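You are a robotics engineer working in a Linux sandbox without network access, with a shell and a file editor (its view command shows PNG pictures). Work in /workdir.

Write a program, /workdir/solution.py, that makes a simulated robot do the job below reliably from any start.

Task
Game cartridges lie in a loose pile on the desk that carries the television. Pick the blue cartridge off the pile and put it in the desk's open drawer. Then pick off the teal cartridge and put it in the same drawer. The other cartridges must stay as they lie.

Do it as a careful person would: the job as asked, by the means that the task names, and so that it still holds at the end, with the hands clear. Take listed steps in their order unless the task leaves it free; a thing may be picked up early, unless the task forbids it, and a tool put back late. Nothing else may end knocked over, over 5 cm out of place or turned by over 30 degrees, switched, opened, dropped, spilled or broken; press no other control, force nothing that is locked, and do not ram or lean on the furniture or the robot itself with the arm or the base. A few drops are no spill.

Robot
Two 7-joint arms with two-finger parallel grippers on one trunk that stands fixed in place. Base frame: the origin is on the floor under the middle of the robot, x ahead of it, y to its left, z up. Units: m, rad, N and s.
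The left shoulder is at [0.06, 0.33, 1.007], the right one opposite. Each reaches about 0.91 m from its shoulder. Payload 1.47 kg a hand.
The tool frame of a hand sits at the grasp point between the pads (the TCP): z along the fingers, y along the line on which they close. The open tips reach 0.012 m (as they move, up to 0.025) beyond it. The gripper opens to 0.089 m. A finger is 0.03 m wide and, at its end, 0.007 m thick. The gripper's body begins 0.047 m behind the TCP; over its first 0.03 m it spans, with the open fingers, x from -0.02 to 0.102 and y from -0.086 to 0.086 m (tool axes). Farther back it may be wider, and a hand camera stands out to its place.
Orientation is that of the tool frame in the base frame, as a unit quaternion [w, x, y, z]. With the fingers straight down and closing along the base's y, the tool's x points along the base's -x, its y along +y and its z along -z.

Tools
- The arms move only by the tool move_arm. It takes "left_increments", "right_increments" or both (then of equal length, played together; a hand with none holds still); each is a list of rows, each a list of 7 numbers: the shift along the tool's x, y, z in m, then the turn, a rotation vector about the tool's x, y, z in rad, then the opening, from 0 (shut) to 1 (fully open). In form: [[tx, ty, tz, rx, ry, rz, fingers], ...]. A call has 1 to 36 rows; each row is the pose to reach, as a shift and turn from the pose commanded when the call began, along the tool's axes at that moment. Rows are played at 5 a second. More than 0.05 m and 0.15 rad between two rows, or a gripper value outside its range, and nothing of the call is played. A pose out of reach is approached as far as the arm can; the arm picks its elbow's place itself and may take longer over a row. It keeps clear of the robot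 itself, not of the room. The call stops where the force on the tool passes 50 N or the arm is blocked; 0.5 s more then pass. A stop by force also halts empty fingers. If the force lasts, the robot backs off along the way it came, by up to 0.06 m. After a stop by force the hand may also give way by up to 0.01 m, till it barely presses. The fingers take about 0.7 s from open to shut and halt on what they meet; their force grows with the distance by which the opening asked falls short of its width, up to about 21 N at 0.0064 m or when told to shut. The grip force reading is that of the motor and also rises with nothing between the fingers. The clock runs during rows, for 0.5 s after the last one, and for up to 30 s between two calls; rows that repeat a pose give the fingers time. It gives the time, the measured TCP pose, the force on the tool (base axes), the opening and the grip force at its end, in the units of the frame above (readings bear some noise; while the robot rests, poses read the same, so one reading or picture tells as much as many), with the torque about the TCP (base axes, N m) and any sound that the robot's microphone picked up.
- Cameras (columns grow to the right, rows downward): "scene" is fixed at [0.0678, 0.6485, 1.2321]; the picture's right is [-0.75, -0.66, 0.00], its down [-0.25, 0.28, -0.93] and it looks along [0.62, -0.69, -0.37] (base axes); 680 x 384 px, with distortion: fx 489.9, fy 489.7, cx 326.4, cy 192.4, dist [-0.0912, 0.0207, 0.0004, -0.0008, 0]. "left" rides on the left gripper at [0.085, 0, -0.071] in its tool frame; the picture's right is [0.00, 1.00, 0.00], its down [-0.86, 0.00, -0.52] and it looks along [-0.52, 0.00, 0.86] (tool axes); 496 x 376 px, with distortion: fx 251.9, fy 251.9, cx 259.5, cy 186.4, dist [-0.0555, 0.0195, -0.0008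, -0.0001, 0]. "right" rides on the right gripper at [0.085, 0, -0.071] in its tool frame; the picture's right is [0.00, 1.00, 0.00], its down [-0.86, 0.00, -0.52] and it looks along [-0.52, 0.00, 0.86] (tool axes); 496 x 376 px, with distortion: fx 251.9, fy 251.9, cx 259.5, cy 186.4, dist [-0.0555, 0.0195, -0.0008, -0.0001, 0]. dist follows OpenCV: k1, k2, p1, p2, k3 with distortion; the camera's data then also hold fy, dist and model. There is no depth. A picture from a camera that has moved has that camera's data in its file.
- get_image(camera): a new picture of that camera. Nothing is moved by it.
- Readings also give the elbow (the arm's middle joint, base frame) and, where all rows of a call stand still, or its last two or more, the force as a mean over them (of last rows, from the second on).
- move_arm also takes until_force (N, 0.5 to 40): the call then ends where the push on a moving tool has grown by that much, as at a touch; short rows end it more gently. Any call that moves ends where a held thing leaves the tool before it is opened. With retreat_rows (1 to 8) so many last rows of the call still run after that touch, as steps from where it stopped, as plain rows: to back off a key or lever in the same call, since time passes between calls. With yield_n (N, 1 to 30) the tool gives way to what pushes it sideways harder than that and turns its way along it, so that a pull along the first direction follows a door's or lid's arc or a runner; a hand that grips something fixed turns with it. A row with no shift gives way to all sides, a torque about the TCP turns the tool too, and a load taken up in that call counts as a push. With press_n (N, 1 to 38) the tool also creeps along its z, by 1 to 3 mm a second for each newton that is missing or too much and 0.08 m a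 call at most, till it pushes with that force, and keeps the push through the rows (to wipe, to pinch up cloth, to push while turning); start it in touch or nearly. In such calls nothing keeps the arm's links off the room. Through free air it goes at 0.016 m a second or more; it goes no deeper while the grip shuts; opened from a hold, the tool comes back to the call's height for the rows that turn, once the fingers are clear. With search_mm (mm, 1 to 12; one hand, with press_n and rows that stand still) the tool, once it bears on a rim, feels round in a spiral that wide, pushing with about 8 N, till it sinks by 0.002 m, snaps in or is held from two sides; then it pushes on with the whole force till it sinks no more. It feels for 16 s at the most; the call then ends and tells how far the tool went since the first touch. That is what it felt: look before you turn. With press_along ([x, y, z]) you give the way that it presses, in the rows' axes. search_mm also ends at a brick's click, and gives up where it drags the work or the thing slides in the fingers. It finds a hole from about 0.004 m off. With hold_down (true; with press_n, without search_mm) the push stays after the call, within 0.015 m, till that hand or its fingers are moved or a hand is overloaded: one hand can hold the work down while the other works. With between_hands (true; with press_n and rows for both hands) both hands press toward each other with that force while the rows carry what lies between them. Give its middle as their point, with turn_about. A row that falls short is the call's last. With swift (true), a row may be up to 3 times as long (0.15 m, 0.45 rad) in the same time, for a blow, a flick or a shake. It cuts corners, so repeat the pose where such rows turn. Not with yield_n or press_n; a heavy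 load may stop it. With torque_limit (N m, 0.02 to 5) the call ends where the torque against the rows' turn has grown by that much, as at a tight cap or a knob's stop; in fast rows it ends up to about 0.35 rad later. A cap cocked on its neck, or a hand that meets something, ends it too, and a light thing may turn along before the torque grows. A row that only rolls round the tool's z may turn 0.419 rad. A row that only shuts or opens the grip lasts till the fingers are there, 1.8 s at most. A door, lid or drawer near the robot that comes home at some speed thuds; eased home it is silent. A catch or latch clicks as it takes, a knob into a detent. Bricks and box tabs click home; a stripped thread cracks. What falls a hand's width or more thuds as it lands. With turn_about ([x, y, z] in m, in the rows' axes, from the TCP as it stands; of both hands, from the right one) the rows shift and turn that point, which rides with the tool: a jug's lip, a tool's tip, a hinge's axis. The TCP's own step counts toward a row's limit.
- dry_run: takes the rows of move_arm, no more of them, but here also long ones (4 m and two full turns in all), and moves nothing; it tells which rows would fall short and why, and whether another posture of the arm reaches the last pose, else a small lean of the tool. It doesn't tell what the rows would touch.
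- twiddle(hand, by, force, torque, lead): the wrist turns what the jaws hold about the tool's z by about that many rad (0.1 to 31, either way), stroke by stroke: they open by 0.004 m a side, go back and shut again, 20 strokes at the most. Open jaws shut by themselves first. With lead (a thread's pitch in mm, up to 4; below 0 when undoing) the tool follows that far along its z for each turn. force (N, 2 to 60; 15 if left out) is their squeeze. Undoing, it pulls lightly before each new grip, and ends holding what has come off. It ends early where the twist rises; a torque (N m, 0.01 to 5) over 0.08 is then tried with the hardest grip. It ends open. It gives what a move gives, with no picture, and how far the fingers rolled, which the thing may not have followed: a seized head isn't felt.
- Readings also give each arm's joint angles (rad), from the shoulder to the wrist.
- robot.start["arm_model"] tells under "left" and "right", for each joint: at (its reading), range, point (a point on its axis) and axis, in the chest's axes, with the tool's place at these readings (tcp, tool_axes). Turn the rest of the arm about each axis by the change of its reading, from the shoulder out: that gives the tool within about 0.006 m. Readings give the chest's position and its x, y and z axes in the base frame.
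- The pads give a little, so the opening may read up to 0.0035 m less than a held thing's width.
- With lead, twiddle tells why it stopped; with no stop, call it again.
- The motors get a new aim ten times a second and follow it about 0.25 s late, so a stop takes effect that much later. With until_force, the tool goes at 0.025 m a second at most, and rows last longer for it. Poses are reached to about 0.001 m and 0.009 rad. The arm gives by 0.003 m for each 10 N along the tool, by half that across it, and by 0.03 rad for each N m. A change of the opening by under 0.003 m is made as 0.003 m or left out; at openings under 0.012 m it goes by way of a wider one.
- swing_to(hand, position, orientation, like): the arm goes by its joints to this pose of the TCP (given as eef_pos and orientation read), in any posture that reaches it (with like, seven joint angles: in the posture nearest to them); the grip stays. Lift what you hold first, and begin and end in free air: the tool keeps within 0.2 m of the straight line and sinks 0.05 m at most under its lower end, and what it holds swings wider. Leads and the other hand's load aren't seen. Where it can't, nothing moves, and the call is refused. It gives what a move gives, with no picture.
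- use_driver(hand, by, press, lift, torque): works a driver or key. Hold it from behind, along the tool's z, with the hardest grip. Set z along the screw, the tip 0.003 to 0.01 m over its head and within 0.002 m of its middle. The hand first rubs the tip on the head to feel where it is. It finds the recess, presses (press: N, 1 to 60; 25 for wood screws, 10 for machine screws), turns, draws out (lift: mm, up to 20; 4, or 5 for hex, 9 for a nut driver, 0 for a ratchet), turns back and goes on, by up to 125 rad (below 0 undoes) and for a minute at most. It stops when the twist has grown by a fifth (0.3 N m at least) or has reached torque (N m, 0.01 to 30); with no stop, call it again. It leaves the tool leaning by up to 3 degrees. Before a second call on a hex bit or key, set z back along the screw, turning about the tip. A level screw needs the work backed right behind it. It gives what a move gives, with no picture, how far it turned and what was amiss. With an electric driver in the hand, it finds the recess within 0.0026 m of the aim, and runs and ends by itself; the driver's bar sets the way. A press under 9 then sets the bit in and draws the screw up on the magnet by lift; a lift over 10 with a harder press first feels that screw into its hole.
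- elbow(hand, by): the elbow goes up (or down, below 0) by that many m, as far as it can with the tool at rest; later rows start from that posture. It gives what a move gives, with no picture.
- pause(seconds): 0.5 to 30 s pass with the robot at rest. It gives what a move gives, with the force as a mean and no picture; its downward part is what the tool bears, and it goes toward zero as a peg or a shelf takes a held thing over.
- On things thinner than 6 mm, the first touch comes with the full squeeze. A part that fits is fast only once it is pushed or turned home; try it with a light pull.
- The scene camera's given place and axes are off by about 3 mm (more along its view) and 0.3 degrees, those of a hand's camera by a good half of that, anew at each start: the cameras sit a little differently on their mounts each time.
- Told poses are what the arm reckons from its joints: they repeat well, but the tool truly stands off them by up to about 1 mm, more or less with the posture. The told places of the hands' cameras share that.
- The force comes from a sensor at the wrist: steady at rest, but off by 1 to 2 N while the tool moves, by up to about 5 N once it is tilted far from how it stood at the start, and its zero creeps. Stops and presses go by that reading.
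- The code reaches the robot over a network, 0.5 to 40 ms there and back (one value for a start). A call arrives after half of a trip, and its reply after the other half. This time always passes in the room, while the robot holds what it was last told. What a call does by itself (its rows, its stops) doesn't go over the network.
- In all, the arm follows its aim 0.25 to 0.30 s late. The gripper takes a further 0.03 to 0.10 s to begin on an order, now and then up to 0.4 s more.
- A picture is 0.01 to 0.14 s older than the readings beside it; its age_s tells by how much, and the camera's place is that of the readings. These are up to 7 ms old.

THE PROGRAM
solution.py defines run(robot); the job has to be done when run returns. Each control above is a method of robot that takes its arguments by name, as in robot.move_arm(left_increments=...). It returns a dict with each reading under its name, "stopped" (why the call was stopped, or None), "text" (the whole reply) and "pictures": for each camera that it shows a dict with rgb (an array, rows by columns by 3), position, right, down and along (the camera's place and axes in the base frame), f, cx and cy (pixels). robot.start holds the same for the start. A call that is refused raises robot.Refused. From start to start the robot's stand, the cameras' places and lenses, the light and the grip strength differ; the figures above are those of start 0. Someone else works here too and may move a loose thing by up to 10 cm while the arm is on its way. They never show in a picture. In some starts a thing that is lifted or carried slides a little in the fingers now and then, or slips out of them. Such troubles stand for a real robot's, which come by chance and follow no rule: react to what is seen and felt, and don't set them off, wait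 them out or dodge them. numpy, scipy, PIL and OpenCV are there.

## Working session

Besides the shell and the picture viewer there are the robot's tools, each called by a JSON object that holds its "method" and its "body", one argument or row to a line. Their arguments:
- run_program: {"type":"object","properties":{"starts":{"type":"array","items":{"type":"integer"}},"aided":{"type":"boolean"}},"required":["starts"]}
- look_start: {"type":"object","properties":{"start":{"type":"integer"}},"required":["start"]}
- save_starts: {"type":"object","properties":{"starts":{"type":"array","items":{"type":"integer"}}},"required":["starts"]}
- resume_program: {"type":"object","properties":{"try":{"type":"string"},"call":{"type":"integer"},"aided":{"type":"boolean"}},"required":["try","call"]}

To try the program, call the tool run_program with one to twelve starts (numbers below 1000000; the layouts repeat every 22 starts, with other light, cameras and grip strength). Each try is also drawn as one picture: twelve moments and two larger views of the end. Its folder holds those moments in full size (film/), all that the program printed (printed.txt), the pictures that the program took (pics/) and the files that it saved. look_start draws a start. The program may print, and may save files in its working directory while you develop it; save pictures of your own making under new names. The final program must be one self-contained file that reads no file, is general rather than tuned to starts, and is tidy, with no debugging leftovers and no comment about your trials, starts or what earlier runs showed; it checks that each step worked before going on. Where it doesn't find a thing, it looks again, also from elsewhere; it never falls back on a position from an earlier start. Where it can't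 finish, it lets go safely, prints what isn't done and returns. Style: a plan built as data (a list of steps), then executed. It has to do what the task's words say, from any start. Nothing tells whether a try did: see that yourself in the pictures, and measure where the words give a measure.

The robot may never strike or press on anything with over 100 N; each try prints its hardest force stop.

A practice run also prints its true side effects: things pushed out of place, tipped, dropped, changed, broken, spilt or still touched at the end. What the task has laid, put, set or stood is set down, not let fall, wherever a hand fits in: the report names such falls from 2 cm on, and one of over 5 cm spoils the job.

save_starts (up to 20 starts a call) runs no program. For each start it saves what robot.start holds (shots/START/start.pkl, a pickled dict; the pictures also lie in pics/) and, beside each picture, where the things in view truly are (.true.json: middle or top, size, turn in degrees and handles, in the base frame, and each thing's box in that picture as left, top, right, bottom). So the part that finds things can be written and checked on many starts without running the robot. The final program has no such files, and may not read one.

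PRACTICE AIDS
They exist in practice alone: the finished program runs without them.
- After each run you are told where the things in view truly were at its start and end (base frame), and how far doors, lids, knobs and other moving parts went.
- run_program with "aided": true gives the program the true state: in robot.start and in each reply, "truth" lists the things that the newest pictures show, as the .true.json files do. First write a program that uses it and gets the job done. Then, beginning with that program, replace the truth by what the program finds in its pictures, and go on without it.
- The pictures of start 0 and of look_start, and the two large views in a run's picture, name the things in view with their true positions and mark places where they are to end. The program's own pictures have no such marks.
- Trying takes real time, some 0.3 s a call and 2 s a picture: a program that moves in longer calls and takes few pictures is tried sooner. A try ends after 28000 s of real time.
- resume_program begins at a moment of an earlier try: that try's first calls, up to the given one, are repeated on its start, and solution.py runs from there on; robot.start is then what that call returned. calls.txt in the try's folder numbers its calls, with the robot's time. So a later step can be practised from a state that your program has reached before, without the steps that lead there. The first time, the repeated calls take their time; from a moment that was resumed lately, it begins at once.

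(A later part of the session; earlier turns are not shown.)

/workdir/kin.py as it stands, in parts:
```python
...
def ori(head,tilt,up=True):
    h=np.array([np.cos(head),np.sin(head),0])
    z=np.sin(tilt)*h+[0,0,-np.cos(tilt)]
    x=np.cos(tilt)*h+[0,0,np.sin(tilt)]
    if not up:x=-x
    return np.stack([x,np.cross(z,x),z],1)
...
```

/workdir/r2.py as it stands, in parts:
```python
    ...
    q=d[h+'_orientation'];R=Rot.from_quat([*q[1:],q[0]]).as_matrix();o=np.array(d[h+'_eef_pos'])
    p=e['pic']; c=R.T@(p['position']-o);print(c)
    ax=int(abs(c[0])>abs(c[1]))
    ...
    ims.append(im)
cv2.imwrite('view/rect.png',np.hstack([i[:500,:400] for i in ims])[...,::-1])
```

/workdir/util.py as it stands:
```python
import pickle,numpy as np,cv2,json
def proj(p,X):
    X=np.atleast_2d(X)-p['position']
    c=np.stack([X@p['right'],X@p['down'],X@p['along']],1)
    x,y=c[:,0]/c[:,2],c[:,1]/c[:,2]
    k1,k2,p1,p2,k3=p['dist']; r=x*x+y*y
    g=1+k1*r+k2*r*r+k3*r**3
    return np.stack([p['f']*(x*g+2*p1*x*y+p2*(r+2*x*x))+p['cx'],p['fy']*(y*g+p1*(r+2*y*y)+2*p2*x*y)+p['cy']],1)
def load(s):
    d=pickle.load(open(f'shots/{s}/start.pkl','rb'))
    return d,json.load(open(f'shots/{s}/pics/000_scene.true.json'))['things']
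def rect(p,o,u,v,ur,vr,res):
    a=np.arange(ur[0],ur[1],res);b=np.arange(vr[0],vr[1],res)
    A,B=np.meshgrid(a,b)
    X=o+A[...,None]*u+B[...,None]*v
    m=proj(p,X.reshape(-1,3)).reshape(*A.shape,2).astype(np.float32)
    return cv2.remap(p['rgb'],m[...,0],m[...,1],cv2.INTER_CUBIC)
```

{"method": "run_program", "body": {
  "starts": [0,5,8,10,12,14,15,16],
  "aided": true
}}

```text
start 0: the program ran to its end; ended at 40 s after 27 calls; force stops 0; side effects: my cartridge is still touched; picture: runs/007_start0/film.png
truly, at the start (base frame, m): game cartridge middle [0.843, -0.055, 0.83], turned -45.0 degrees; near maple desk drawer compartment top [0.804, 0.156, 0.678], turned -132.0 degrees; game cartridge middle [0.838, -0.06, 0.818], turned -45.0 degrees; game cartridge middle [0.9, -0.012, 0.818], turned -45.0 degrees
truly, at the end (base frame, m): game cartridge middle [0.782, -0.124, 0.881], turned -90.0 degrees; near maple desk drawer compartment top [0.804, 0.156, 0.678], turned -132.0 degrees; game cartridge middle [0.838, -0.06, 0.818], turned -45.0 degrees; game cartridge middle [0.9, -0.012, 0.818], turned -45.0 degrees; game cartridge middle [0.84, -0.073, 0.806], turned -45.0 degrees; game cartridge middle [0.891, -0.007, 0.806], turned -45.0 degrees; game cartridge middle [0.956, 0.044, 0.806], turned -45.0 degrees; near maple desk drawer middle [0.783, 0.178, 0.699], slid to 0.28 (shut 0.0, open 0.28)
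truly, parts that move: near maple desk drawer slides from 0 (shut) to 280 (open) mm: 280 at the start, 280 to 280 on the way, 280 at the end
shut 10.6 [  2.  -0. -21.] 90 ; deep 19.6 [ 4. -2. -7.] 90 ; c 34.2 [  3.  -2. -10.] 86 ;

start 5: the program ran to its end; ended at 40 s after 27 calls; force stops 0; side effects: my cartridge is still touched; picture: runs/007_start5/film.png
truly, at the start (base frame, m): game cartridge middle [0.772, -0.055, 0.83], turned -45.0 degrees; near maple desk drawer compartment top [0.733, 0.157, 0.678], turned -132.0 degrees; game cartridge middle [0.768, -0.059, 0.818], turned -45.0 degrees; game cartridge middle [0.829, -0.012, 0.818], turned -45.0 degrees; game cartridge middle [0.769, -0.072, 0.806], turned -45.0 degrees
truly, at the end (base frame, m): game cartridge middle [0.71, -0.118, 0.883], turned -90.0 degrees; near maple desk drawer compartment top [0.733, 0.157, 0.678], turned -132.0 degrees; game cartridge middle [0.768, -0.059, 0.818], turned -45.0 degrees; game cartridge middle [0.829, -0.012, 0.818], turned -45.0 degrees; game cartridge middle [0.769, -0.072, 0.806], turned -45.0 degrees; game cartridge middle [0.821, -0.006, 0.806], turned -45.0 degrees; game cartridge middle [0.886, 0.045, 0.806], turned -45.0 degrees; television power button middle [0.918, -0.316, 0.89], slid to -0.0 (shut 0.0, open 0.003); near maple desk drawer middle [0.713, 0.179, 0.699], slid to 0.28 (shut 0.0, open 0.28)
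truly, parts that move: television power button slides from 0 (shut) to 3 (open) mm: -0 at the start, -0 to -0 on the way, -0 at the end; near maple desk drawer slides from 0 (shut) to 280 (open) mm: 280 at the start, 280 to 280 on the way, 280 at the end
shut 10.8 [  1.   1. -21.] 90 ; deep 20.1 [ 3. -1. -6.] 90 ;

start 8: the program ran to its end; ended at 40 s after 27 calls; force stops 0; side effects: my cartridge is still touched; picture: runs/007_start8/film.png
truly, at the start (base frame, m): game cartridge middle [0.772, -0.055, 0.83], turned -45.0 degrees; near maple desk drawer compartment top [0.734, 0.156, 0.678], turned -132.0 degrees; game cartridge middle [0.768, -0.06, 0.818], turned -45.0 degrees; game cartridge middle [0.829, -0.012, 0.818], turned -45.0 degrees; game cartridge middle [0.769, -0.072, 0.806], turned -45.0 degrees
truly, at the end (base frame, m): game cartridge middle [0.709, -0.12, 0.874], turned -90.0 degrees; near maple desk drawer compartment top [0.734, 0.156, 0.678], turned -132.0 degrees; game cartridge middle [0.768, -0.06, 0.818], turned -45.0 degrees; game cartridge middle [0.829, -0.012, 0.818], turned -45.0 degrees; game cartridge middle [0.769, -0.072, 0.806], turned -45.0 degrees; game cartridge middle [0.821, -0.007, 0.806], turned -45.0 degrees; game cartridge middle [0.886, 0.044, 0.806], turned -45.0 degrees; near maple desk drawer middle [0.713, 0.178, 0.699], slid to 0.28 (shut 0.0, open 0.28)
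truly, parts that move: near maple desk drawer slides from 0 (shut) to 280 (open) mm: 280 at the start, 280 to 280 on the way, 280 at the end
shut 11.0 [  0.   0. -21.] 90 ; turn 13.8 [  0.   0. -24.] 90 ; deep 19.9 [ 3. -1. -7.] 90 ; c 28.3 [  3.  -0. -10.] 87 ; c 39.7 [  4.  -0. -15.] 79 ;

start 10: the program ran to its end; ended at 21 s after 14 calls; force stops 0; side effects: game cartridge was let fall 3 cm into its place; picture: runs/007_start10/film.png
truly, at the start (base frame, m): game cartridge middle [0.772, -0.055, 0.83], turned -45.0 degrees; near maple desk drawer compartment top [0.733, 0.157, 0.678], turned -132.0 degrees; game cartridge middle [0.768, -0.059, 0.818], turned -45.0 degrees; game cartridge middle [0.829, -0.012, 0.818], turned -45.0 degrees; game cartridge middle [0.769, -0.072, 0.806], turned -45.0 degrees; near maple desk drawer middle [0.713, 0.179, 0.699], slid to 0.28 (shut 0.0, open 0.28)
truly, at the end (base frame, m): game cartridge middle [0.729, -0.063, 0.83], turned -101.0 degrees; near maple desk drawer compartment top [0.733, 0.157, 0.678], turned -132.0 degrees; game cartridge middle [0.768, -0.059, 0.818], turned -46.0 degrees; game cartridge middle [0.829, -0.012, 0.818], turned -45.0 degrees; game cartridge middle [0.769, -0.072, 0.806], turned -45.0 degrees; game cartridge middle [0.821, -0.006, 0.806], turned -45.0 degrees; game cartridge middle [0.886, 0.045, 0.806], turned -45.0 degrees; near maple desk drawer middle [0.713, 0.179, 0.699], slid to 0.28 (shut 0.0, open 0.28); television middle [1.08, 0.144, 1.097], turned -110.0 degrees
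truly, parts that move: near maple desk drawer slides from 0 (shut) to 280 (open) mm: 280 at the start, 280 to 280 on the way, 280 at the end
shut 11.4 [  1.   0. -21.] 90 ; turn 14.1 [  1.  -0. -26.] 90 ; deep 20.1 [ 3.  1. -7.] 90 ; c 21.4 [ -7.  -5. -60.] 90 L;

start 12: the program ran to its end; ended at 21 s after 14 calls; force stops 0; side effects: game cartridge was let fall 3 cm into its place; picture: runs/007_start12/film.png
truly, at the start (base frame, m): game cartridge middle [0.772, -0.055, 0.83], turned -45.0 degrees; near maple desk drawer compartment top [0.733, 0.157, 0.678], turned -132.0 degrees; game cartridge middle [0.768, -0.059, 0.818], turned -45.0 degrees; game cartridge middle [0.829, -0.012, 0.818], turned -45.0 degrees; game cartridge middle [0.769, -0.072, 0.806], turned -45.0 degrees; near maple desk drawer middle [0.713, 0.179, 0.699], slid to 0.28 (shut 0.0, open 0.28)
truly, at the end (base frame, m): game cartridge middle [0.738, -0.056, 0.83], turned -91.0 degrees; near maple desk drawer compartment top [0.733, 0.157, 0.678], turned -132.0 degrees; game cartridge middle [0.768, -0.059, 0.818], turned -45.0 degrees; game cartridge middle [0.829, -0.012, 0.818], turned -45.0 degrees; game cartridge middle [0.769, -0.072, 0.806], turned -45.0 degrees; game cartridge middle [0.821, -0.006, 0.806], turned -45.0 degrees; game cartridge middle [0.886, 0.045, 0.806], turned -45.0 degrees; near maple desk drawer middle [0.713, 0.179, 0.699], slid to 0.28 (shut 0.0, open 0.28); television power button middle [0.918, -0.316, 0.89], slid to -0.0 (shut 0.0, open 0.003); television source button middle [0.918, -0.316, 0.925], slid to -0.0 (shut 0.0, open 0.003); television middle [1.08, 0.144, 1.097], turned -110.0 degrees
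truly, parts that move: near maple desk drawer slides from 0 (shut) to 280 (open) mm: 280 at the start, 280 to 280 on the way, 280 at the end; television source button slides from 0 (shut) to 3 (open) mm: -0 at the start, -0 to -0 on the way, -0 at the end; television power button slides from 0 (shut) to 3 (open) mm: -0 at the start, -0 to -0 on the way, -0 at the end
shut 11.0 [  1.   1. -19.] 90 ; deep 20.2 [ 4.  1. -8.] 90 ; c 21.4 [  2.   2. -60.] 90 L;

start 14: the program ran to its end; ended at 43 s after 27 calls; force stops 0; side effects: my cartridge is still touched; picture: runs/007_start14/film.png
truly, at the start (base frame, m): game cartridge middle [0.772, -0.055, 0.83], turned -45.0 degrees; near maple desk drawer compartment top [0.734, 0.156, 0.678], turned -132.0 degrees; game cartridge middle [0.768, -0.06, 0.818], turned -45.0 degrees; game cartridge middle [0.829, -0.012, 0.818], turned -45.0 degrees; near maple desk drawer middle [0.713, 0.178, 0.699], slid to 0.28 (shut 0.0, open 0.28)
truly, at the end (base frame, m): game cartridge middle [0.713, -0.127, 0.879], turned -91.0 degrees; near maple desk drawer compartment top [0.734, 0.156, 0.678], turned -132.0 degrees; game cartridge middle [0.768, -0.063, 0.818], turned -46.0 degrees; game cartridge middle [0.829, -0.012, 0.818], turned -45.0 degrees; game cartridge middle [0.769, -0.073, 0.806], turned -45.0 degrees; game cartridge middle [0.821, -0.007, 0.806], turned -45.0 degrees; game cartridge middle [0.886, 0.044, 0.806], turned -45.0 degrees; near maple desk drawer middle [0.713, 0.178, 0.699], slid to 0.28 (shut 0.0, open 0.28)
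truly, parts that move: near maple desk drawer slides from 0 (shut) to 280 (open) mm: 280 at the start, 280 to 280 on the way, 280 at the end; television source button slides from 0 (shut) to 3 (open) mm: -0 at the start, -0 to -0 on the way, -0 at the end
shut 12.6 [  3.  -2. -21.] 90 ; deep 23.1 [ 3. -4. -8.] 89 ;

start 15: the program ran to its end; ended at 41 s after 27 calls; force stops 0; side effects: my cartridge is still touched; picture: runs/007_start15/film.png
truly, at the start (base frame, m): game cartridge middle [0.772, -0.055, 0.83], turned -45.0 degrees; near maple desk drawer compartment top [0.733, 0.157, 0.678], turned -132.0 degrees; game cartridge middle [0.768, -0.059, 0.818], turned -45.0 degrees; game cartridge middle [0.829, -0.012, 0.818], turned -45.0 degrees; game cartridge middle [0.769, -0.072, 0.806], turned -45.0 degrees
truly, at the end (base frame, m): game cartridge middle [0.71, -0.118, 0.883], turned -91.0 degrees; near maple desk drawer compartment top [0.733, 0.157, 0.678], turned -132.0 degrees; game cartridge middle [0.768, -0.06, 0.818], turned -45.0 degrees; game cartridge middle [0.829, -0.012, 0.818], turned -45.0 degrees; game cartridge middle [0.769, -0.072, 0.806], turned -45.0 degrees; game cartridge middle [0.821, -0.006, 0.806], turned -45.0 degrees; game cartridge middle [0.886, 0.045, 0.806], turned -45.0 degrees; near maple desk drawer middle [0.713, 0.179, 0.699], slid to 0.28 (shut 0.0, open 0.28)
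truly, parts that move: television power button slides from 0 (shut) to 3 (open) mm: -0 at the start, -0 to -0 on the way, -0 at the end; near maple desk drawer slides from 0 (shut) to 280 (open) mm: 280 at the start, 280 to 280 on the way, 280 at the end
shut 10.9 [  1.   1. -20.] 90 ; deep 20.0 [ 4.  0. -7.] 90 ;

start 16: the program ran to its end; ended at 41 s after 27 calls; force stops 0; side effects: my cartridge is still touched; picture: runs/007_start16/film.png
truly, at the start (base frame, m): game cartridge middle [0.772, -0.055, 0.83], turned -45.0 degrees; near maple desk drawer compartment top [0.733, 0.157, 0.678], turned -132.0 degrees; game cartridge middle [0.768, -0.059, 0.818], turned -45.0 degrees; game cartridge middle [0.829, -0.012, 0.818], turned -45.0 degrees; game cartridge middle [0.769, -0.072, 0.806], turned -45.0 degrees
truly, at the end (base frame, m): game cartridge middle [0.709, -0.119, 0.862], turned -90.0 degrees; near maple desk drawer compartment top [0.733, 0.157, 0.678], turned -132.0 degrees; game cartridge middle [0.768, -0.059, 0.818], turned -45.0 degrees; game cartridge middle [0.829, -0.012, 0.818], turned -45.0 degrees; game cartridge middle [0.769, -0.072, 0.806], turned -45.0 degrees; game cartridge middle [0.821, -0.006, 0.806], turned -45.0 degrees; game cartridge middle [0.886, 0.045, 0.806], turned -45.0 degrees; near maple desk drawer middle [0.713, 0.179, 0.699], slid to 0.28 (shut 0.0, open 0.28)
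truly, parts that move: television power button slides from 0 (shut) to 3 (open) mm: -0 at the start, -0 to -0 on the way, -0 at the end; near maple desk drawer slides from 0 (shut) to 280 (open) mm: 280 at the start, 280 to 280 on the way, 280 at the end
shut 11.0 [  0.   1. -19.] 90 ; deep 19.8 [ 3.  0. -7.] 90 ; c 21.0 [  2.   0. -25.] 72 ; c 25.5 [  3.   0. -28.] 76 ;
```

```bash
cd /workdir; cat > show2.py <<'E'
import sys,pickle,cv2,numpy as np
runs=sys.argv[1].split(',');tags=sys.argv[2].split(',');sc=float(sys.argv[3]) if len(sys.argv)>3 else 0.7
rows=[]
for r in runs:
    L=pickle.load(open(f'runs/{r}/log.pkl','rb'));ims=[]
    for t in tags:
        e=[e for e in L if e['tag']==t]
        im=cv2.resize(e[-1]['pic']['rgb'],(int(496*sc),int(376*sc)),interpolation=cv2.INTER_AREA) if e else np.zeros((int(376*sc),int(496*sc),3),np.uint8)
        cv2.putText(im,r[4:]+' '+t,(5,15),0,0.5,(255,255,0),1);ims.append(im)
    rows.append(np.hstack(ims))
cv2.imwrite('view/show.png',np.vstack(rows)[...,::-1])
E
python3 show2.py 006_start6,006_start7,006_start10,006_start13 SL,SR,F1,D1,D2 0.65
```

```text
(no output)
```

View /workdir/view/show.png

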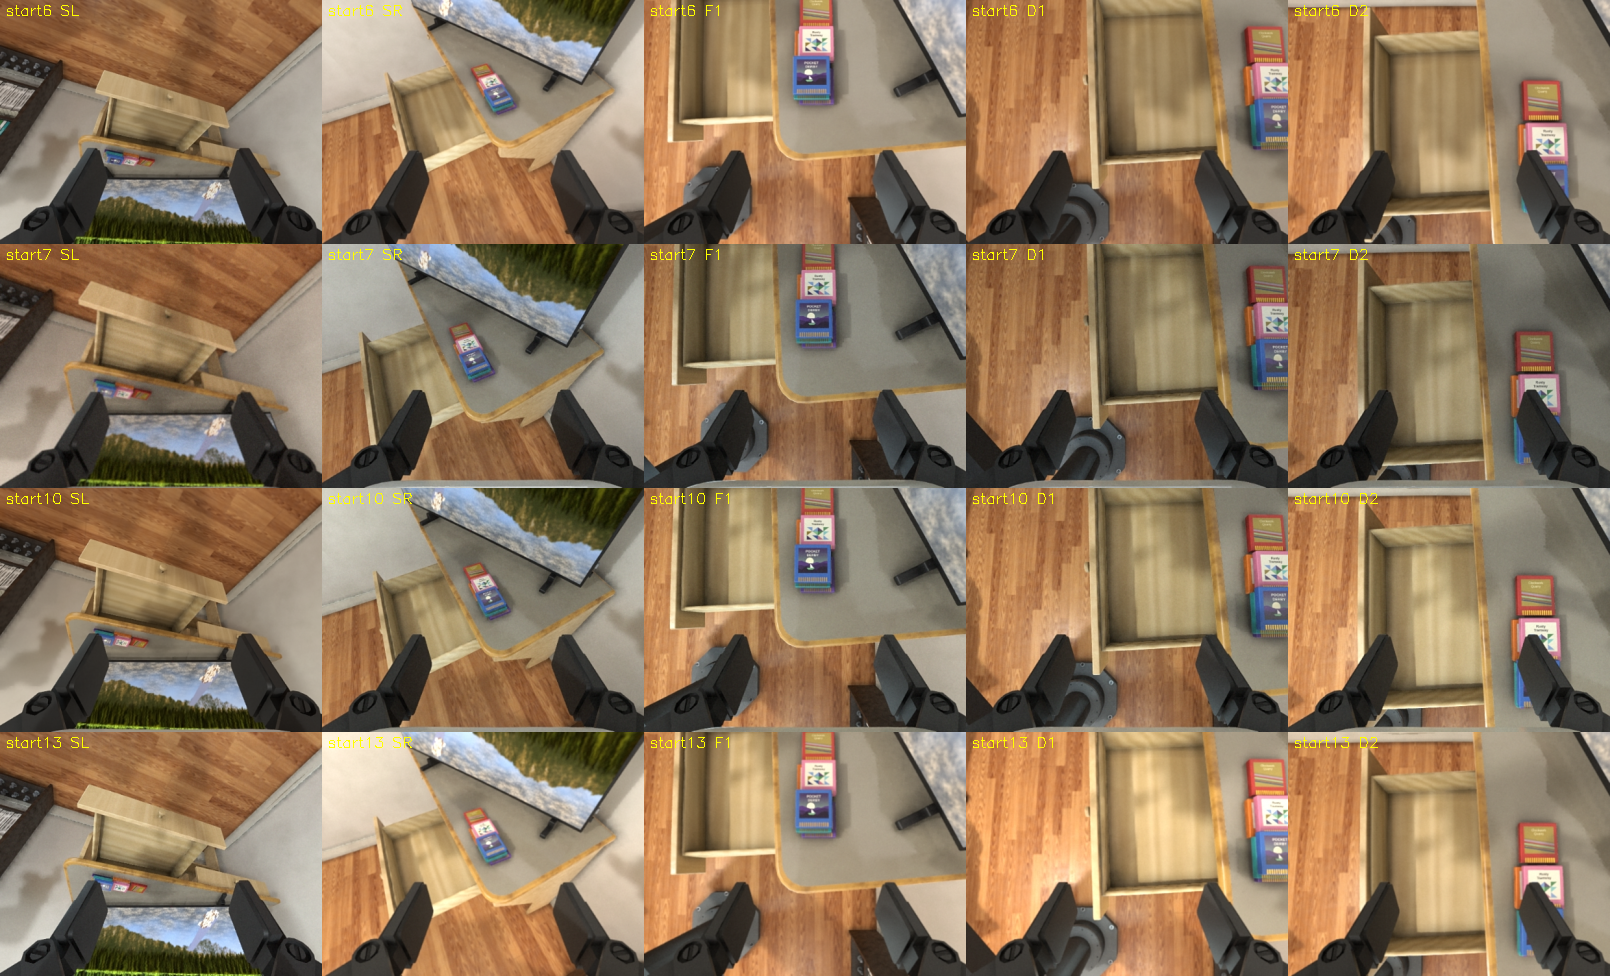

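```bash
cd /workdir
cat > col.py <<'E'
from util import *
import glob
a=np.radians(48);u=np.array([np.cos(a),np.sin(a),0]);v=np.array([np.sin(a),-np.cos(a),0]);Z=np.array([0,0,1.])
h=np.array([1,1,0])/2**.5;y=np.array([1,-1,0])/2**.5
def samp(p,X):
    q=np.round(proj(p,np.array(X))).astype(int);ok=(q[:,0]>=0)&(q[:,0]<496)&(q[:,1]>=0)&(q[:,1]<376);q=q[ok]
    c=np.median(p['rgb'][q[:,1],q[:,0]],0).astype(np.float32)/255
    H=cv2.cvtColor(c[None,None],cv2.COLOR_RGB2HSV)[0,0];return '%3d %.2f %.2f|'%tuple(H)
print('blue rim | blue label| teal rim| teal label| purple| drawer|desk|band|floor')
for s in range(5,17):
    L={e['tag']:e for e in pickle.load(open(f'runs/006_start{s}/log.pkl','rb'))};d,t=load(s)
    b=np.array(t[0]['centre'])+.006*Z;o=np.array(t[1]['top']);c=np.array(t[2]['centre'])+.006*Z
    k=np.linspace(-.025,.025,9)
    print(s,samp(L['near1_0']['pic'],[b+x*h+e*y for x in k for e in(-.031,.031)]),samp(L['near1_0']['pic'],[b+x*h*.7+e*y for x in k for e in(-.02,.02)]),
     samp(L['near1_1']['pic'],[c+x*h+e*y for x in k for e in(-.031,.031)]),samp(L['near1_1']['pic'],[c+x*h*.7+e*y for x in k for e in(-.02,.02)]),
     samp(L['near2_1']['pic'],[c-.012*Z+x*h+.042*y for x in k]),
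     samp(L['D2']['pic'],[o+4*x*u+2*e*v for x in k for e in k]),samp(L['F1']['pic'],[b-.036*Z+x*u+(.1+e)*v for x in k for e in k]),
     samp(L['D2']['pic'],[o+.122*Z+4*x*u+.09*v for x in k]),samp(L['D2']['pic'],[o-.678*Z+8*x*u+(4*e-.8)*v for x in k for e in k]))
E
python3 col.py
cat > tomo.py <<'E'
from util import *
a=np.radians(48);u=np.array([np.cos(a),np.sin(a),0]);v=np.array([np.sin(a),-np.cos(a),0]);Z=np.array([0,0,1.])
out=[]
for s in [6,13]:
    L={e['tag']:e for e in pickle.load(open(f'runs/006_start{s}/log.pkl','rb'))};d,t=load(s);o=np.array(t[1]['top'])*[1,1,0]
    row=[]
    for al,ac,ar,cr in [(v,u,(-.11,.03),(-.25,.25)),(u,v,(-.13,.13),(-.22,.14))]:
        zs=np.arange(.83,.65,-.001);cs=np.arange(*cr,.001);E=[]
        for tag in ['SR','F1','D1','D2','SL']:
            p=L[tag]['pic'];im=np.log(p['rgb'].astype(np.float32)+10)
            C,Zs=np.meshgrid(cs,zs);acc=0
            for x in np.linspace(*ar,15):
                m=proj(p,(o+x*al+C[...,None]*ac+Zs[...,None]*Z).reshape(-1,3)).reshape(*C.shape,2).astype(np.float32)
                acc=acc+cv2.remap(im,m[...,0],m[...,1],cv2.INTER_LINEAR,borderValue=(np.nan,)*3)/15
            g=np.linalg.norm(np.gradient(acc,axis=1),axis=2);E.append(np.nan_to_num(np.minimum(g/.04,1)))
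        im=np.dstack([E[1]*.6+E[0]*.4,E[2]*.8,E[3]*.6+E[4]*.4])
        im=cv2.resize((im*255).astype(np.uint8),None,fx=2,fy=2)
        for x in np.arange(-200,250,50):
            X=int((x-cr[0]*1000)*2);cv2.line(im,(X,0),(X,10),(255,255,255));cv2.putText(im,str(x),(X-10,22),0,.4,(255,255,255))
        for z in range(660,830,20):
            Y=(830-z)*2;cv2.line(im,(0,Y),(10,Y),(255,255,255));cv2.putText(im,str(z),(12,Y+4),0,.4,(255,255,255))
        row.append(im)
    out.append(np.hstack(row))
cv2.imwrite('view/rect.png',np.vstack(out)[...,::-1])
E
python3 tomo.py
```

```text
blue rim | blue label| teal rim| teal label| purple| drawer|desk|band|floor
5 216 0.57 0.67| 277 0.34 0.37| 178 0.55 0.66| 215 0.39 0.43| 268 0.37 0.34|  41 0.36 0.82|  47 0.14 0.69|  37 0.47 0.84|  27 0.55 0.82|
6 218 0.58 0.66| 278 0.29 0.38| 177 0.55 0.65| 221 0.37 0.43| 271 0.39 0.36|  36 0.40 0.65|  36 0.16 0.68|  32 0.56 0.64|  25 0.56 0.80|
7 219 0.63 0.69| 268 0.36 0.36| 182 0.60 0.59| 217 0.44 0.41| 259 0.42 0.31|  42 0.32 0.64|  55 0.09 0.55|  33 0.53 0.51|  26 0.53 0.66|
8 220 0.64 0.73| 258 0.35 0.42| 221 0.60 0.49| 266 0.45 0.41| 261 0.48 0.35|  40 0.27 0.72|  47 0.03 0.61|  32 0.41 0.65|  25 0.49 0.71|
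9 219 0.62 0.67| 253 0.36 0.38| 183 0.59 0.62| 213 0.43 0.40| 263 0.41 0.36|  38 0.31 0.70|  41 0.09 0.58|  33 0.52 0.56|  25 0.52 0.72|
10 218 0.62 0.65| 260 0.33 0.34| 179 0.57 0.63| 215 0.42 0.42| 268 0.40 0.29|  41 0.34 0.81|  50 0.13 0.59|  33 0.44 0.78|  26 0.53 0.84|
11 220 0.59 0.67| 278 0.39 0.37| 180 0.55 0.58| 223 0.41 0.42| 272 0.37 0.33|  35 0.35 0.70|  31 0.15 0.62|  29 0.52 0.60|  24 0.55 0.70|
12 218 0.59 0.85| 276 0.28 0.46| 179 0.57 0.70| 219 0.46 0.50| 266 0.38 0.41|  41 0.32 0.86|  47 0.11 0.69|  34 0.54 0.71|  27 0.52 0.87|
13 223 0.38 0.61| 288 0.26 0.40| 187 0.35 0.64| 217 0.39 0.45| 324 0.21 0.37|  36 0.39 0.87|  38 0.19 0.69|  33 0.57 0.82|  26 0.57 0.85|
14 223 0.54 0.55| 274 0.35 0.32| 188 0.55 0.50| 233 0.35 0.37| 269 0.29 0.30|  37 0.33 0.65|  37 0.11 0.56|  34 0.57 0.53|  26 0.54 0.66|
15 218 0.60 0.71| 274 0.39 0.42| 223 0.49 0.52| 246 0.41 0.41| 270 0.33 0.37|  38 0.33 0.80|  43 0.11 0.62|  33 0.48 0.72|  26 0.54 0.80|
16 218 0.64 0.58| 275 0.35 0.31| 181 0.61 0.50| 220 0.46 0.35| 259 0.39 0.31|  44 0.30 0.61|  65 0.09 0.54|  35 0.47 0.54|  28 0.53 0.62|
```

View /workdir/view/rect.png

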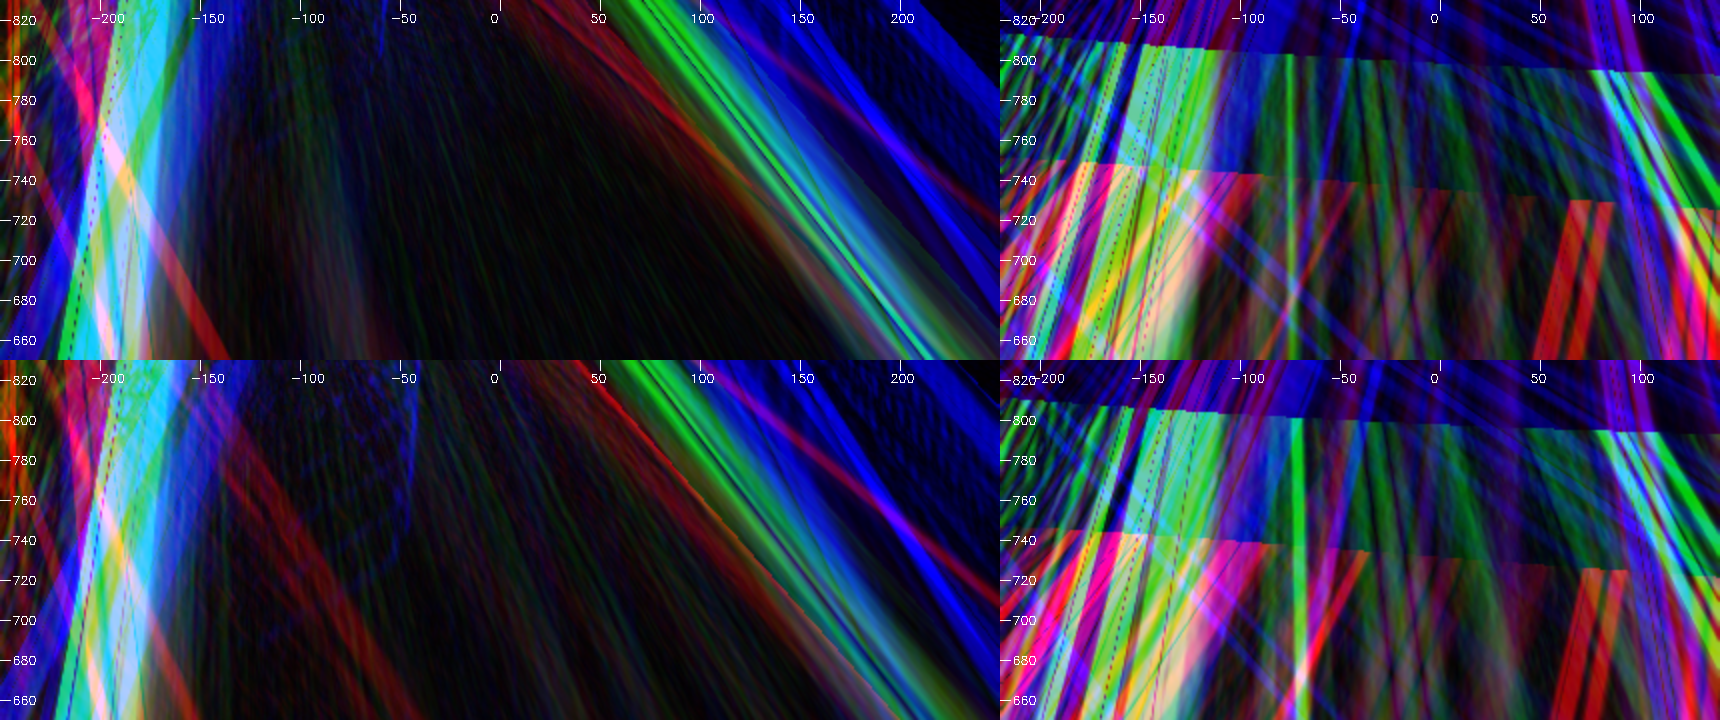

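```bash
cd /workdir; cat > p1_vision.py <<'E'
"""Put the blue, then the teal game cartridge from the pile into the desk's open drawer.

The right hand does the work. It leans away from the shoulder to reach, with its camera on the
upper side. A cartridge on a pile offers the fingers only a few millimetres, so it is first laid
across a corner of the one below, where they can pass its whole edge, and only then carried.
"""
from dataclasses import dataclass, replace
from itertools import combinations, product

import cv2
import numpy as np
from scipy.optimize import least_squares
from scipy.spatial.transform import Rotation

UP = np.array([0.0, 0.0, 1.0])
CARTRIDGE = np.array([0.075, 0.070, 0.012])     # length, width, thickness
THICK = CARTRIDGE[2]
HUES = {"blue": 219.0, "teal": 182.0}           # of the shells, in degrees


class Trouble(Exception):
    """A step did not work."""


# ---------------------------------------------------------------- geometry

def level(angle):
    """Horizontal unit vector at this angle from the base's x."""
    return np.array([np.cos(angle), np.sin(angle), 0.0])


def bearing(vector):
    return float(np.arctan2(vector[1], vector[0]))


def wrap(angle, period=2 * np.pi):
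    return (angle + period / 2) % period - period / 2


def turned(vector):
    return Rotation.from_rotvec(vector).as_matrix()


def ramp(value, low, high):
    return np.clip((value - low) / (high - low), 0, 1)


def block(xs, ys, zs):
    return np.array(list(product(xs, ys, zs)), float)


def tip_reach(opening):
    """How far the finger tips stand beyond the TCP: they swing out as they shut."""
    return np.sqrt(0.055 ** 2 - (opening / 2 - 0.0089) ** 2) - 0.0300


@dataclass
class Box:
    """A cartridge's pose; the columns of axes run along its length, width and thickness."""
    centre: np.ndarray
    axes: np.ndarray
    score: float = 0.0

    def points(self, local):
        return self.centre + local @ self.axes.T

    def corners(self):
        return self.points(block((-.5, .5), (-.5, .5), (-.5, .5)) * CARTRIDGE)

    def moved(self, change):
        return Box(self.centre + change[:3], turned(change[3:6]) @ self.axes, self.score)

    @property
    def slope(self):
        return float(np.arccos(min(1.0, abs(self.axes[2, 2]))))


def flat_box(centre, yaw):
    return Box(np.array(centre, float), turned(yaw * UP))


def outline(inset, count):
    """Points round a cartridge's top face, so far inside its edge."""
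    a, b = CARTRIDGE[:2] / 2 - inset
    t = np.linspace(-1, 1, count, endpoint=False)
    one = np.ones(count)
    x, y = np.r_[a * t, a * one, -a * t, -a * one], np.r_[-b * one, b * t, b * one, -b * t]
    return np.c_[x, y, np.full(4 * count, THICK / 2)]


# ---------------------------------------------------------------- pictures

class View:
    """A white-balanced picture with its camera, and which of its pixels are free to use."""

    def __init__(self, picture):
        self.position = np.array(picture["position"], float)
        self.axes = np.array([picture[k] for k in ("right", "down", "along")], float)
        self.focal = np.array([picture["f"], picture.get("fy", picture["f"])], float)
        self.middle = np.array([picture["cx"], picture["cy"]], float)
        self.dist = np.array(picture.get("dist", np.zeros(5)), float)
        rgb = cv2.GaussianBlur(np.asarray(picture["rgb"], np.float32) / 255, (0, 0), 0.7) + 0.01
        high, low = rgb.max(2), rgb.min(2)
        grey = (high > 0.3) & (high < 0.97) & (low > 0.78 * high)
        if grey.mean() > 0.04:
            white = np.median(rgb[grey], 0)
            rgb = rgb * (white.mean() / white)
        self.rgb = rgb
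        self.hue, self.saturation, self.value = cv2.split(cv2.cvtColor(rgb, cv2.COLOR_RGB2HSV))
        self.free = np.ones(rgb.shape[:2], np.float32)

    def project(self, points):
        local = (points - self.position) @ self.axes.T
        depth = np.maximum(local[..., 2], 1e-3)
        x, y = np.clip(local[..., 0] / depth, -3, 3), np.clip(local[..., 1] / depth, -3, 3)
        k1, k2, p1, p2, k3 = self.dist
        r = x * x + y * y
        gain = 1 + r * (k1 + r * (k2 + r * k3))
        bent = np.stack([x * gain + 2 * p1 * x * y + p2 * (r + 2 * x * x),
                         y * gain + p1 * (r + 2 * y * y) + 2 * p2 * x * y], -1)
        return bent * self.focal + self.middle

    def ray(self, pixel):
        bent = ((np.asarray(pixel, float) - self.middle) / self.focal).reshape(1, 1, 2)
        ray = np.r_[cv2.undistortPoints(bent, np.eye(3), self.dist).ravel(), 1] @ self.axes
        return ray / np.linalg.norm(ray)

    def pixel_size(self, point):
        return float((point - self.position) @ self.axes[2]) / self.focal[0]

    def silhouette(self, points, grow=0):
        mask = np.zeros(self.free.shape, np.uint8)
        hull = cv2.convexHull(np.round(self.project(points)).astype(np.int32))
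        cv2.fillConvexPoly(mask, hull, 1)
        return cv2.dilate(mask, np.ones((2 * grow + 1,) * 2, np.uint8)) > 0

    def hide_fingers(self, tcp, axes, opening):
        for side in (-1, 1):
            inner = side * opening / 2
            finger = block((-.016, .016), (inner, inner + side * .012), (-.02, tip_reach(opening)))
            link = block((-.016, .016), (inner - side * .008, inner + side * .04), (-.055, -.014))
            for part in (finger, link):
                self.free[self.silhouette(tcp + part @ axes.T, 4)] = 0
        self.free[-10:] = 0

    def coloured(self, hue):
        """How much each pixel has this hue, from 0 to 1."""
        near = ramp(np.abs(wrap(self.hue - hue, 360)), 24, 12)
        return (near * ramp(self.saturation, .2, .42) * ramp(self.value, .08, .16)).astype(np.float32)


def sample(image, pixels):
    """The image at these (column, row) places; zero outside it."""
    grid = pixels.reshape(-1, pixels.shape[-2], 2).astype(np.float32)
    values = cv2.remap(image, grid, None, cv2.INTER_LINEAR, borderValue=0)
    return values.reshape(pixels.shape[:-1] + image.shape[2:])


# ---------------------------------------------------------------- finding cartridges

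def shell_scores(layers, centres, axes):
    """For many poses: is the rim of the shell's colour, and the ground just beyond it not?"""
    rim, beyond = outline(0.0032, 8), outline(-0.0032, 8)
    total = 0
    for view, colour, free in layers:
        eye = np.einsum("nij,ni->nj", axes, view.position - centres)
        facing = (np.abs(beyond[:, :2]) > CARTRIDGE[:2] / 2) & (beyond[:, :2] * eye[:, None, :2] > 0) \
            & (np.abs(eye[:, None, :2]) > CARTRIDGE[:2] / 2)
        outside = beyond - THICK * facing.any(2)[..., None] * UP
        flank = outline(0, 8) - THICK / 2 * UP
        for local, weight in ((rim, 1.0), (flank, 0.5 * facing.any(2)), (outside, -1.0)):
            pixels = view.project(centres[:, None] + local @ axes.transpose(0, 2, 1))
            total = total + (weight * (sample(colour, pixels) - 0.3) * sample(free, pixels)).mean(1)
    return total / len(layers)


def search_box(layers, seed, spread, count=1500, rounds=7):
    """Best pose near the seed; spread bounds the shift (3) and the turn (3)."""
    rng = np.random.default_rng(0)
    spread = np.array(spread, float)
    changes = rng.uniform(-1, 1, (3 * count, 6)) * spread
    changes[0] = 0
    step = np.minimum(spread / 4, [.003, .003, .004, .08, .08, .08])
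    for _ in range(rounds):
        scores = shell_scores(layers, seed.centre + changes[:, :3], turned(changes[:, 3:]) @ seed.axes)
        best = changes[np.argsort(-scores)[:30]]
        changes = best[rng.integers(0, 30, count)] + rng.normal(size=(count, 6)) * step
        changes[:30] = best
        step = step * 0.7
    return replace(seed.moved(best[0]), score=float(scores.max()))


def edge_points(view, box, reach):
    """Where the picture shows the box's edges: points on the box, their pixels and normals."""
    along = np.linspace(-0.46, 0.46, 16)
    eye = (view.position - box.centre) @ box.axes
    local, tangent = [], []
    for axis, side in product((0, 1), (-1, 1)):
        shows_flank = side * eye[axis] > CARTRIDGE[axis] / 2
        edge = np.zeros((len(along), 3))
        edge[:, axis], edge[:, 1 - axis], edge[:, 2] = side / 2, along, -.5 if shows_flank else .5
        local.append(edge * CARTRIDGE)
        tangent.append(np.tile(np.eye(3)[1 - axis] * 1e-3, (len(along), 1)))
    local, tangent = np.vstack(local), np.vstack(tangent)
    pixels = view.project(box.points(local))
    normal = (view.project(box.points(local + tangent)) - pixels) @ [[0, 1], [-1, 0]]
    normal /= np.linalg.norm(normal, axis=1)[:, None]
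    normal *= np.sign(((pixels - view.project(box.centre)) * normal).sum(1))[:, None]
    steps = np.arange(-reach - 1, reach + 1.01, 0.25)
    line = pixels[:, None] + steps[:, None] * normal[:, None]
    profile = sample(view.rgb, line)
    profile = profile - 0.6 * profile.mean(2, keepdims=True)
    change = np.linalg.norm(profile[:, 8:] - profile[:, :-8], axis=2)
    peak = change.argmax(1)
    seen = sample(view.free, line).min(1) > 0.99
    found = seen & (change.max(1) > 0.03) & (peak > 0) & (peak < change.shape[1] - 1)
    targets = pixels + steps[4 + peak][:, None] * normal
    return local[found], targets[found], normal[found], int(seen.sum())


def snap_to_edges(views, box, free):
    """Refine the free ones of the pose's six numbers; the score is the share of edge that fits."""
    def change(values):
        full = np.zeros(6)
        full[free] = values
        return full

    def misfit(values):
        moved = box.moved(change(values))
        return np.concatenate([((view.project(moved.points(local)) - targets) * normal).sum(1)
                               for view, (local, targets, normal, _) in zip(views, edges)])

    for reach in (4, 3, 2.5):
        edges = [edge_points(view, box, reach) for view in views]
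        if sum(len(edge[0]) for edge in edges) < 12:
            return replace(box, score=0.0)
        fit = least_squares(misfit, np.zeros(len(free)), loss="cauchy", f_scale=0.6,
                            x_scale=np.array([1, 1, 1, 25, 25, 25])[free] * 1e-3)
        box = box.moved(change(fit.x))
    return replace(box, score=float((np.abs(fit.fun) < 1.0).sum() / sum(edge[3] for edge in edges)))


def colour_layers(views, hue):
    return [(view, view.coloured(hue), view.free) for view in views]


def spot_cartridge(views, hue):
    """Rough poses, best first, of what has a cartridge's size and this hue in two of the views."""
    layers = colour_layers(views, hue)
    blobs = []
    for view, colour, free in layers:
        mask = cv2.morphologyEx((colour * free > 0.5).astype(np.uint8), cv2.MORPH_CLOSE, np.ones((3, 3)))
        shapes = [cv2.minEnclosingCircle(c) for c in
                  cv2.findContours(mask, cv2.RETR_EXTERNAL, cv2.CHAIN_APPROX_SIMPLE)[0]]
        blobs.append([(view, view.ray(middle), 2 * radius) for middle, radius in shapes if radius > 6])
    seeds = []
    for first, second in combinations(blobs, 2):
        for pair in product(first, second):
            across = [np.eye(3) - np.outer(ray, ray) for _, ray, _ in pair]
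            point = np.linalg.lstsq(sum(across), sum(a @ b[0].position for a, b in zip(across, pair)),
                                    rcond=None)[0]
            gap = np.linalg.norm(across[0] @ (point - pair[0][0].position))
            sizes = [view.pixel_size(point) * size for view, _, size in pair]
            if gap < 0.015 and 0.055 < min(sizes) and max(sizes) < 0.14 and np.linalg.norm(point[:2]) < 1.2 \
                    and all(np.linalg.norm(point - seed) > 0.012 for seed in seeds):
                seeds.append(point)
    boxes = [search_box(layers, flat_box(seed, 0), [.02, .02, .025, 0, 0, np.pi / 2], 700, 5) for seed in seeds]
    return sorted(boxes, key=lambda box: -box.score)


def measure_cartridge(views, hue, rough):
    """The exact pose from near views, or None if no such cartridge lies there."""
    layers = colour_layers(views, hue)
    start = flat_box(rough.centre, bearing(rough.axes[:, 0]))
    flat = search_box(layers, start, [.02, .02, .015, 0, 0, np.pi / 4])
    askew = search_box(layers, flat, [.008, .008, .008, .5, .5, .15], rounds=9)
    fits = []
    for box, free in ((flat, [0, 1, 2, 5]), (askew, [0, 1, 2, 3, 4, 5])):
        spread = [.004, .004, .004, 0, 0, .04]
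        ways = [search_box(layers, replace(box, axes=box.axes @ turned(quarter * UP)), spread, 300, 5)
                for quarter in (0, np.pi / 2)]
        fits.append(max((snap_to_edges(views, way, free) for way in ways), key=lambda fit: fit.score))
    flat, askew = fits
    best = askew if askew.slope > 0.09 and askew.score > flat.score + 0.04 else flat
    shell = shell_scores(layers, best.centre[None], best.axes[None])[0]
    return best if best.score > 0.45 and shell > 0.35 else None
E
cat > t1.py <<'E'
import pickle,time,sys
from p1_vision import *
def mk(e):
    v=View(e['pic']);h=e['cam']
    if h!='scene':
        q=e['st'][h+'_orientation'];v.hide_fingers(np.array(e['st'][h+'_eef_pos']),Rotation.from_quat([*q[1:],q[0]]).as_matrix(),e['st'][h+'_opening'])
    return v
def carts(e): return [t for t in e['truth'] if t['name']=='game cartridge']
def err(b,t):
    if b is None: return 'None'
    return '%s y%.1f s%.1f sc%.2f'%(np.round(1000*(b.centre-t['centre']),1),np.degrees(wrap(bearing(b.axes[:,1])-np.radians(t['yaw']),np.pi)),np.degrees(b.slope),b.score)
if __name__=='__main__':
  for s in range(5,17):
    L={e['tag']:e for e in pickle.load(open(f'runs/006_start{s}/log.pkl','rb'))[::-1]}
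    t0=time.time();B=spot_cartridge([mk(L[k]) for k in('SL','SR','SS')],HUES['blue']);t1=time.time()
    t=carts(L['SR'])[0]
    print(s,'%.1fs'%(t1-t0),err(B[0],t),[round(b.score,2) for b in B if np.linalg.norm(b.centre-t['centre'])>.03],end=' | ')
    for i,c in enumerate(HUES):
        t=carts(L[f'near1_{i}'])[i]
        b=measure_cartridge([mk(L[f'near{k}_{i}']) for k in(1,2)],HUES[c],flat_box(np.array(t['centre'])+[.005,-.005,.005],1.0))
        print(err(b,t),end=' | ')
    print('%.1fs'%(time.time()-t1))
E
python3 t1.py
```

```text
5 0.5s [ 2.7 -1.7 -0.8] y0.7 s0.0 sc0.66 [0.26] | [1.8 0.3 0.6] y0.3 s0.0 sc0.95 | [ 1.2 -0.6  0.3] y0.2 s0.0 sc0.95 | 1.5s
6 1.2s [-3.5 -1.3 -0.3] y0.7 s0.0 sc0.71 [0.24, 0.24, 0.18] | [-1.2 -1.2  1.9] y0.4 s0.0 sc0.63 | [-1.6 -0.9 -1. ] y-0.1 s0.0 sc0.87 | 1.5s
7 0.4s [ 3.4 -3.8 -7.5] y88.8 s0.0 sc0.63 [0.21, 0.12] | [ 2.1  0.9 -2.3] y0.3 s0.0 sc0.94 | [ 2.4  1.1 -1.7] y0.4 s0.0 sc0.92 | 1.5s
8 0.6s [ 0.2 -2.9 -0.4] y0.7 s0.0 sc0.66 [0.3, 0.22, 0.19] | [ 1.7 -0.4 -1.2] y0.2 s0.0 sc0.81 | None | 1.5s
9 0.4s [0.2 0.6 2.5] y0.8 s0.0 sc0.59 [0.27, 0.27] | [ 1.1  2.7 -1.6] y-0.2 s0.0 sc0.92 | [ 0.6  1.9 -2.2] y0.0 s0.0 sc0.98 | 1.5s
10 0.4s [ 1.4 -1.9 -1.1] y-1.2 s0.0 sc0.58 [0.22, 0.13] | [ 2.   1.4 -2. ] y-0.1 s0.0 sc0.94 | [ 1.4  1.3 -1.6] y-0.1 s0.0 sc0.96 | 1.5s
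11 0.7s [-0.9  0.3 -2.9] y-0.2 s0.0 sc0.65 [0.24, 0.24, 0.18, 0.17] | [ 0.3  0.5 -1.2] y-0.1 s0.0 sc0.94 | [-0.7 -0.2 -0.8] y-0.1 s0.0 sc0.96 | 1.4s
12 0.4s [-4.8 -2.5  4.5] y1.3 s0.0 sc0.59 [0.22, 0.15] | [-0.2  0.6 -2.6] y0.0 s0.0 sc0.86 | [-1.4 -0.2 -3.1] y-0.1 s0.0 sc0.98 | 1.5s
13 0.5s [ 0.7 -5.7 -5.3] y-0.5 s0.0 sc0.68 [0.25, 0.24] | [ 1.3 -3.2 -1.2] y-0.1 s0.0 sc0.92 | [ 0.7 -3.3 -2.2] y-0.1 s0.0 sc0.99 | 1.3s
14 0.2s [220.7  61.1 120.8] y-78.5 s0.0 sc0.16 [0.16] | [-1.4  1.9 -0.4] y0.4 s0.0 sc0.90 | [-1.   1.8 -0. ] y0.3 s0.0 sc0.97 | 1.4s
15 0.6s [-2.7  0.8 -1.9] y0.5 s0.0 sc0.67 [0.26, 0.24, 0.15] | [-0.4  1.1 -0.1] y0.4 s0.0 sc0.91 | None | 1.5s
16 0.4s [-0.9 -0.2 -2.6] y0.3 s0.0 sc0.65 [0.22, 0.2] | [-0.2  0.6  1.3] y0.2 s0.0 sc0.94 | [-1.3 -0.2  1.1] y-0.1 s0.0 sc0.96 | 1.4s
```

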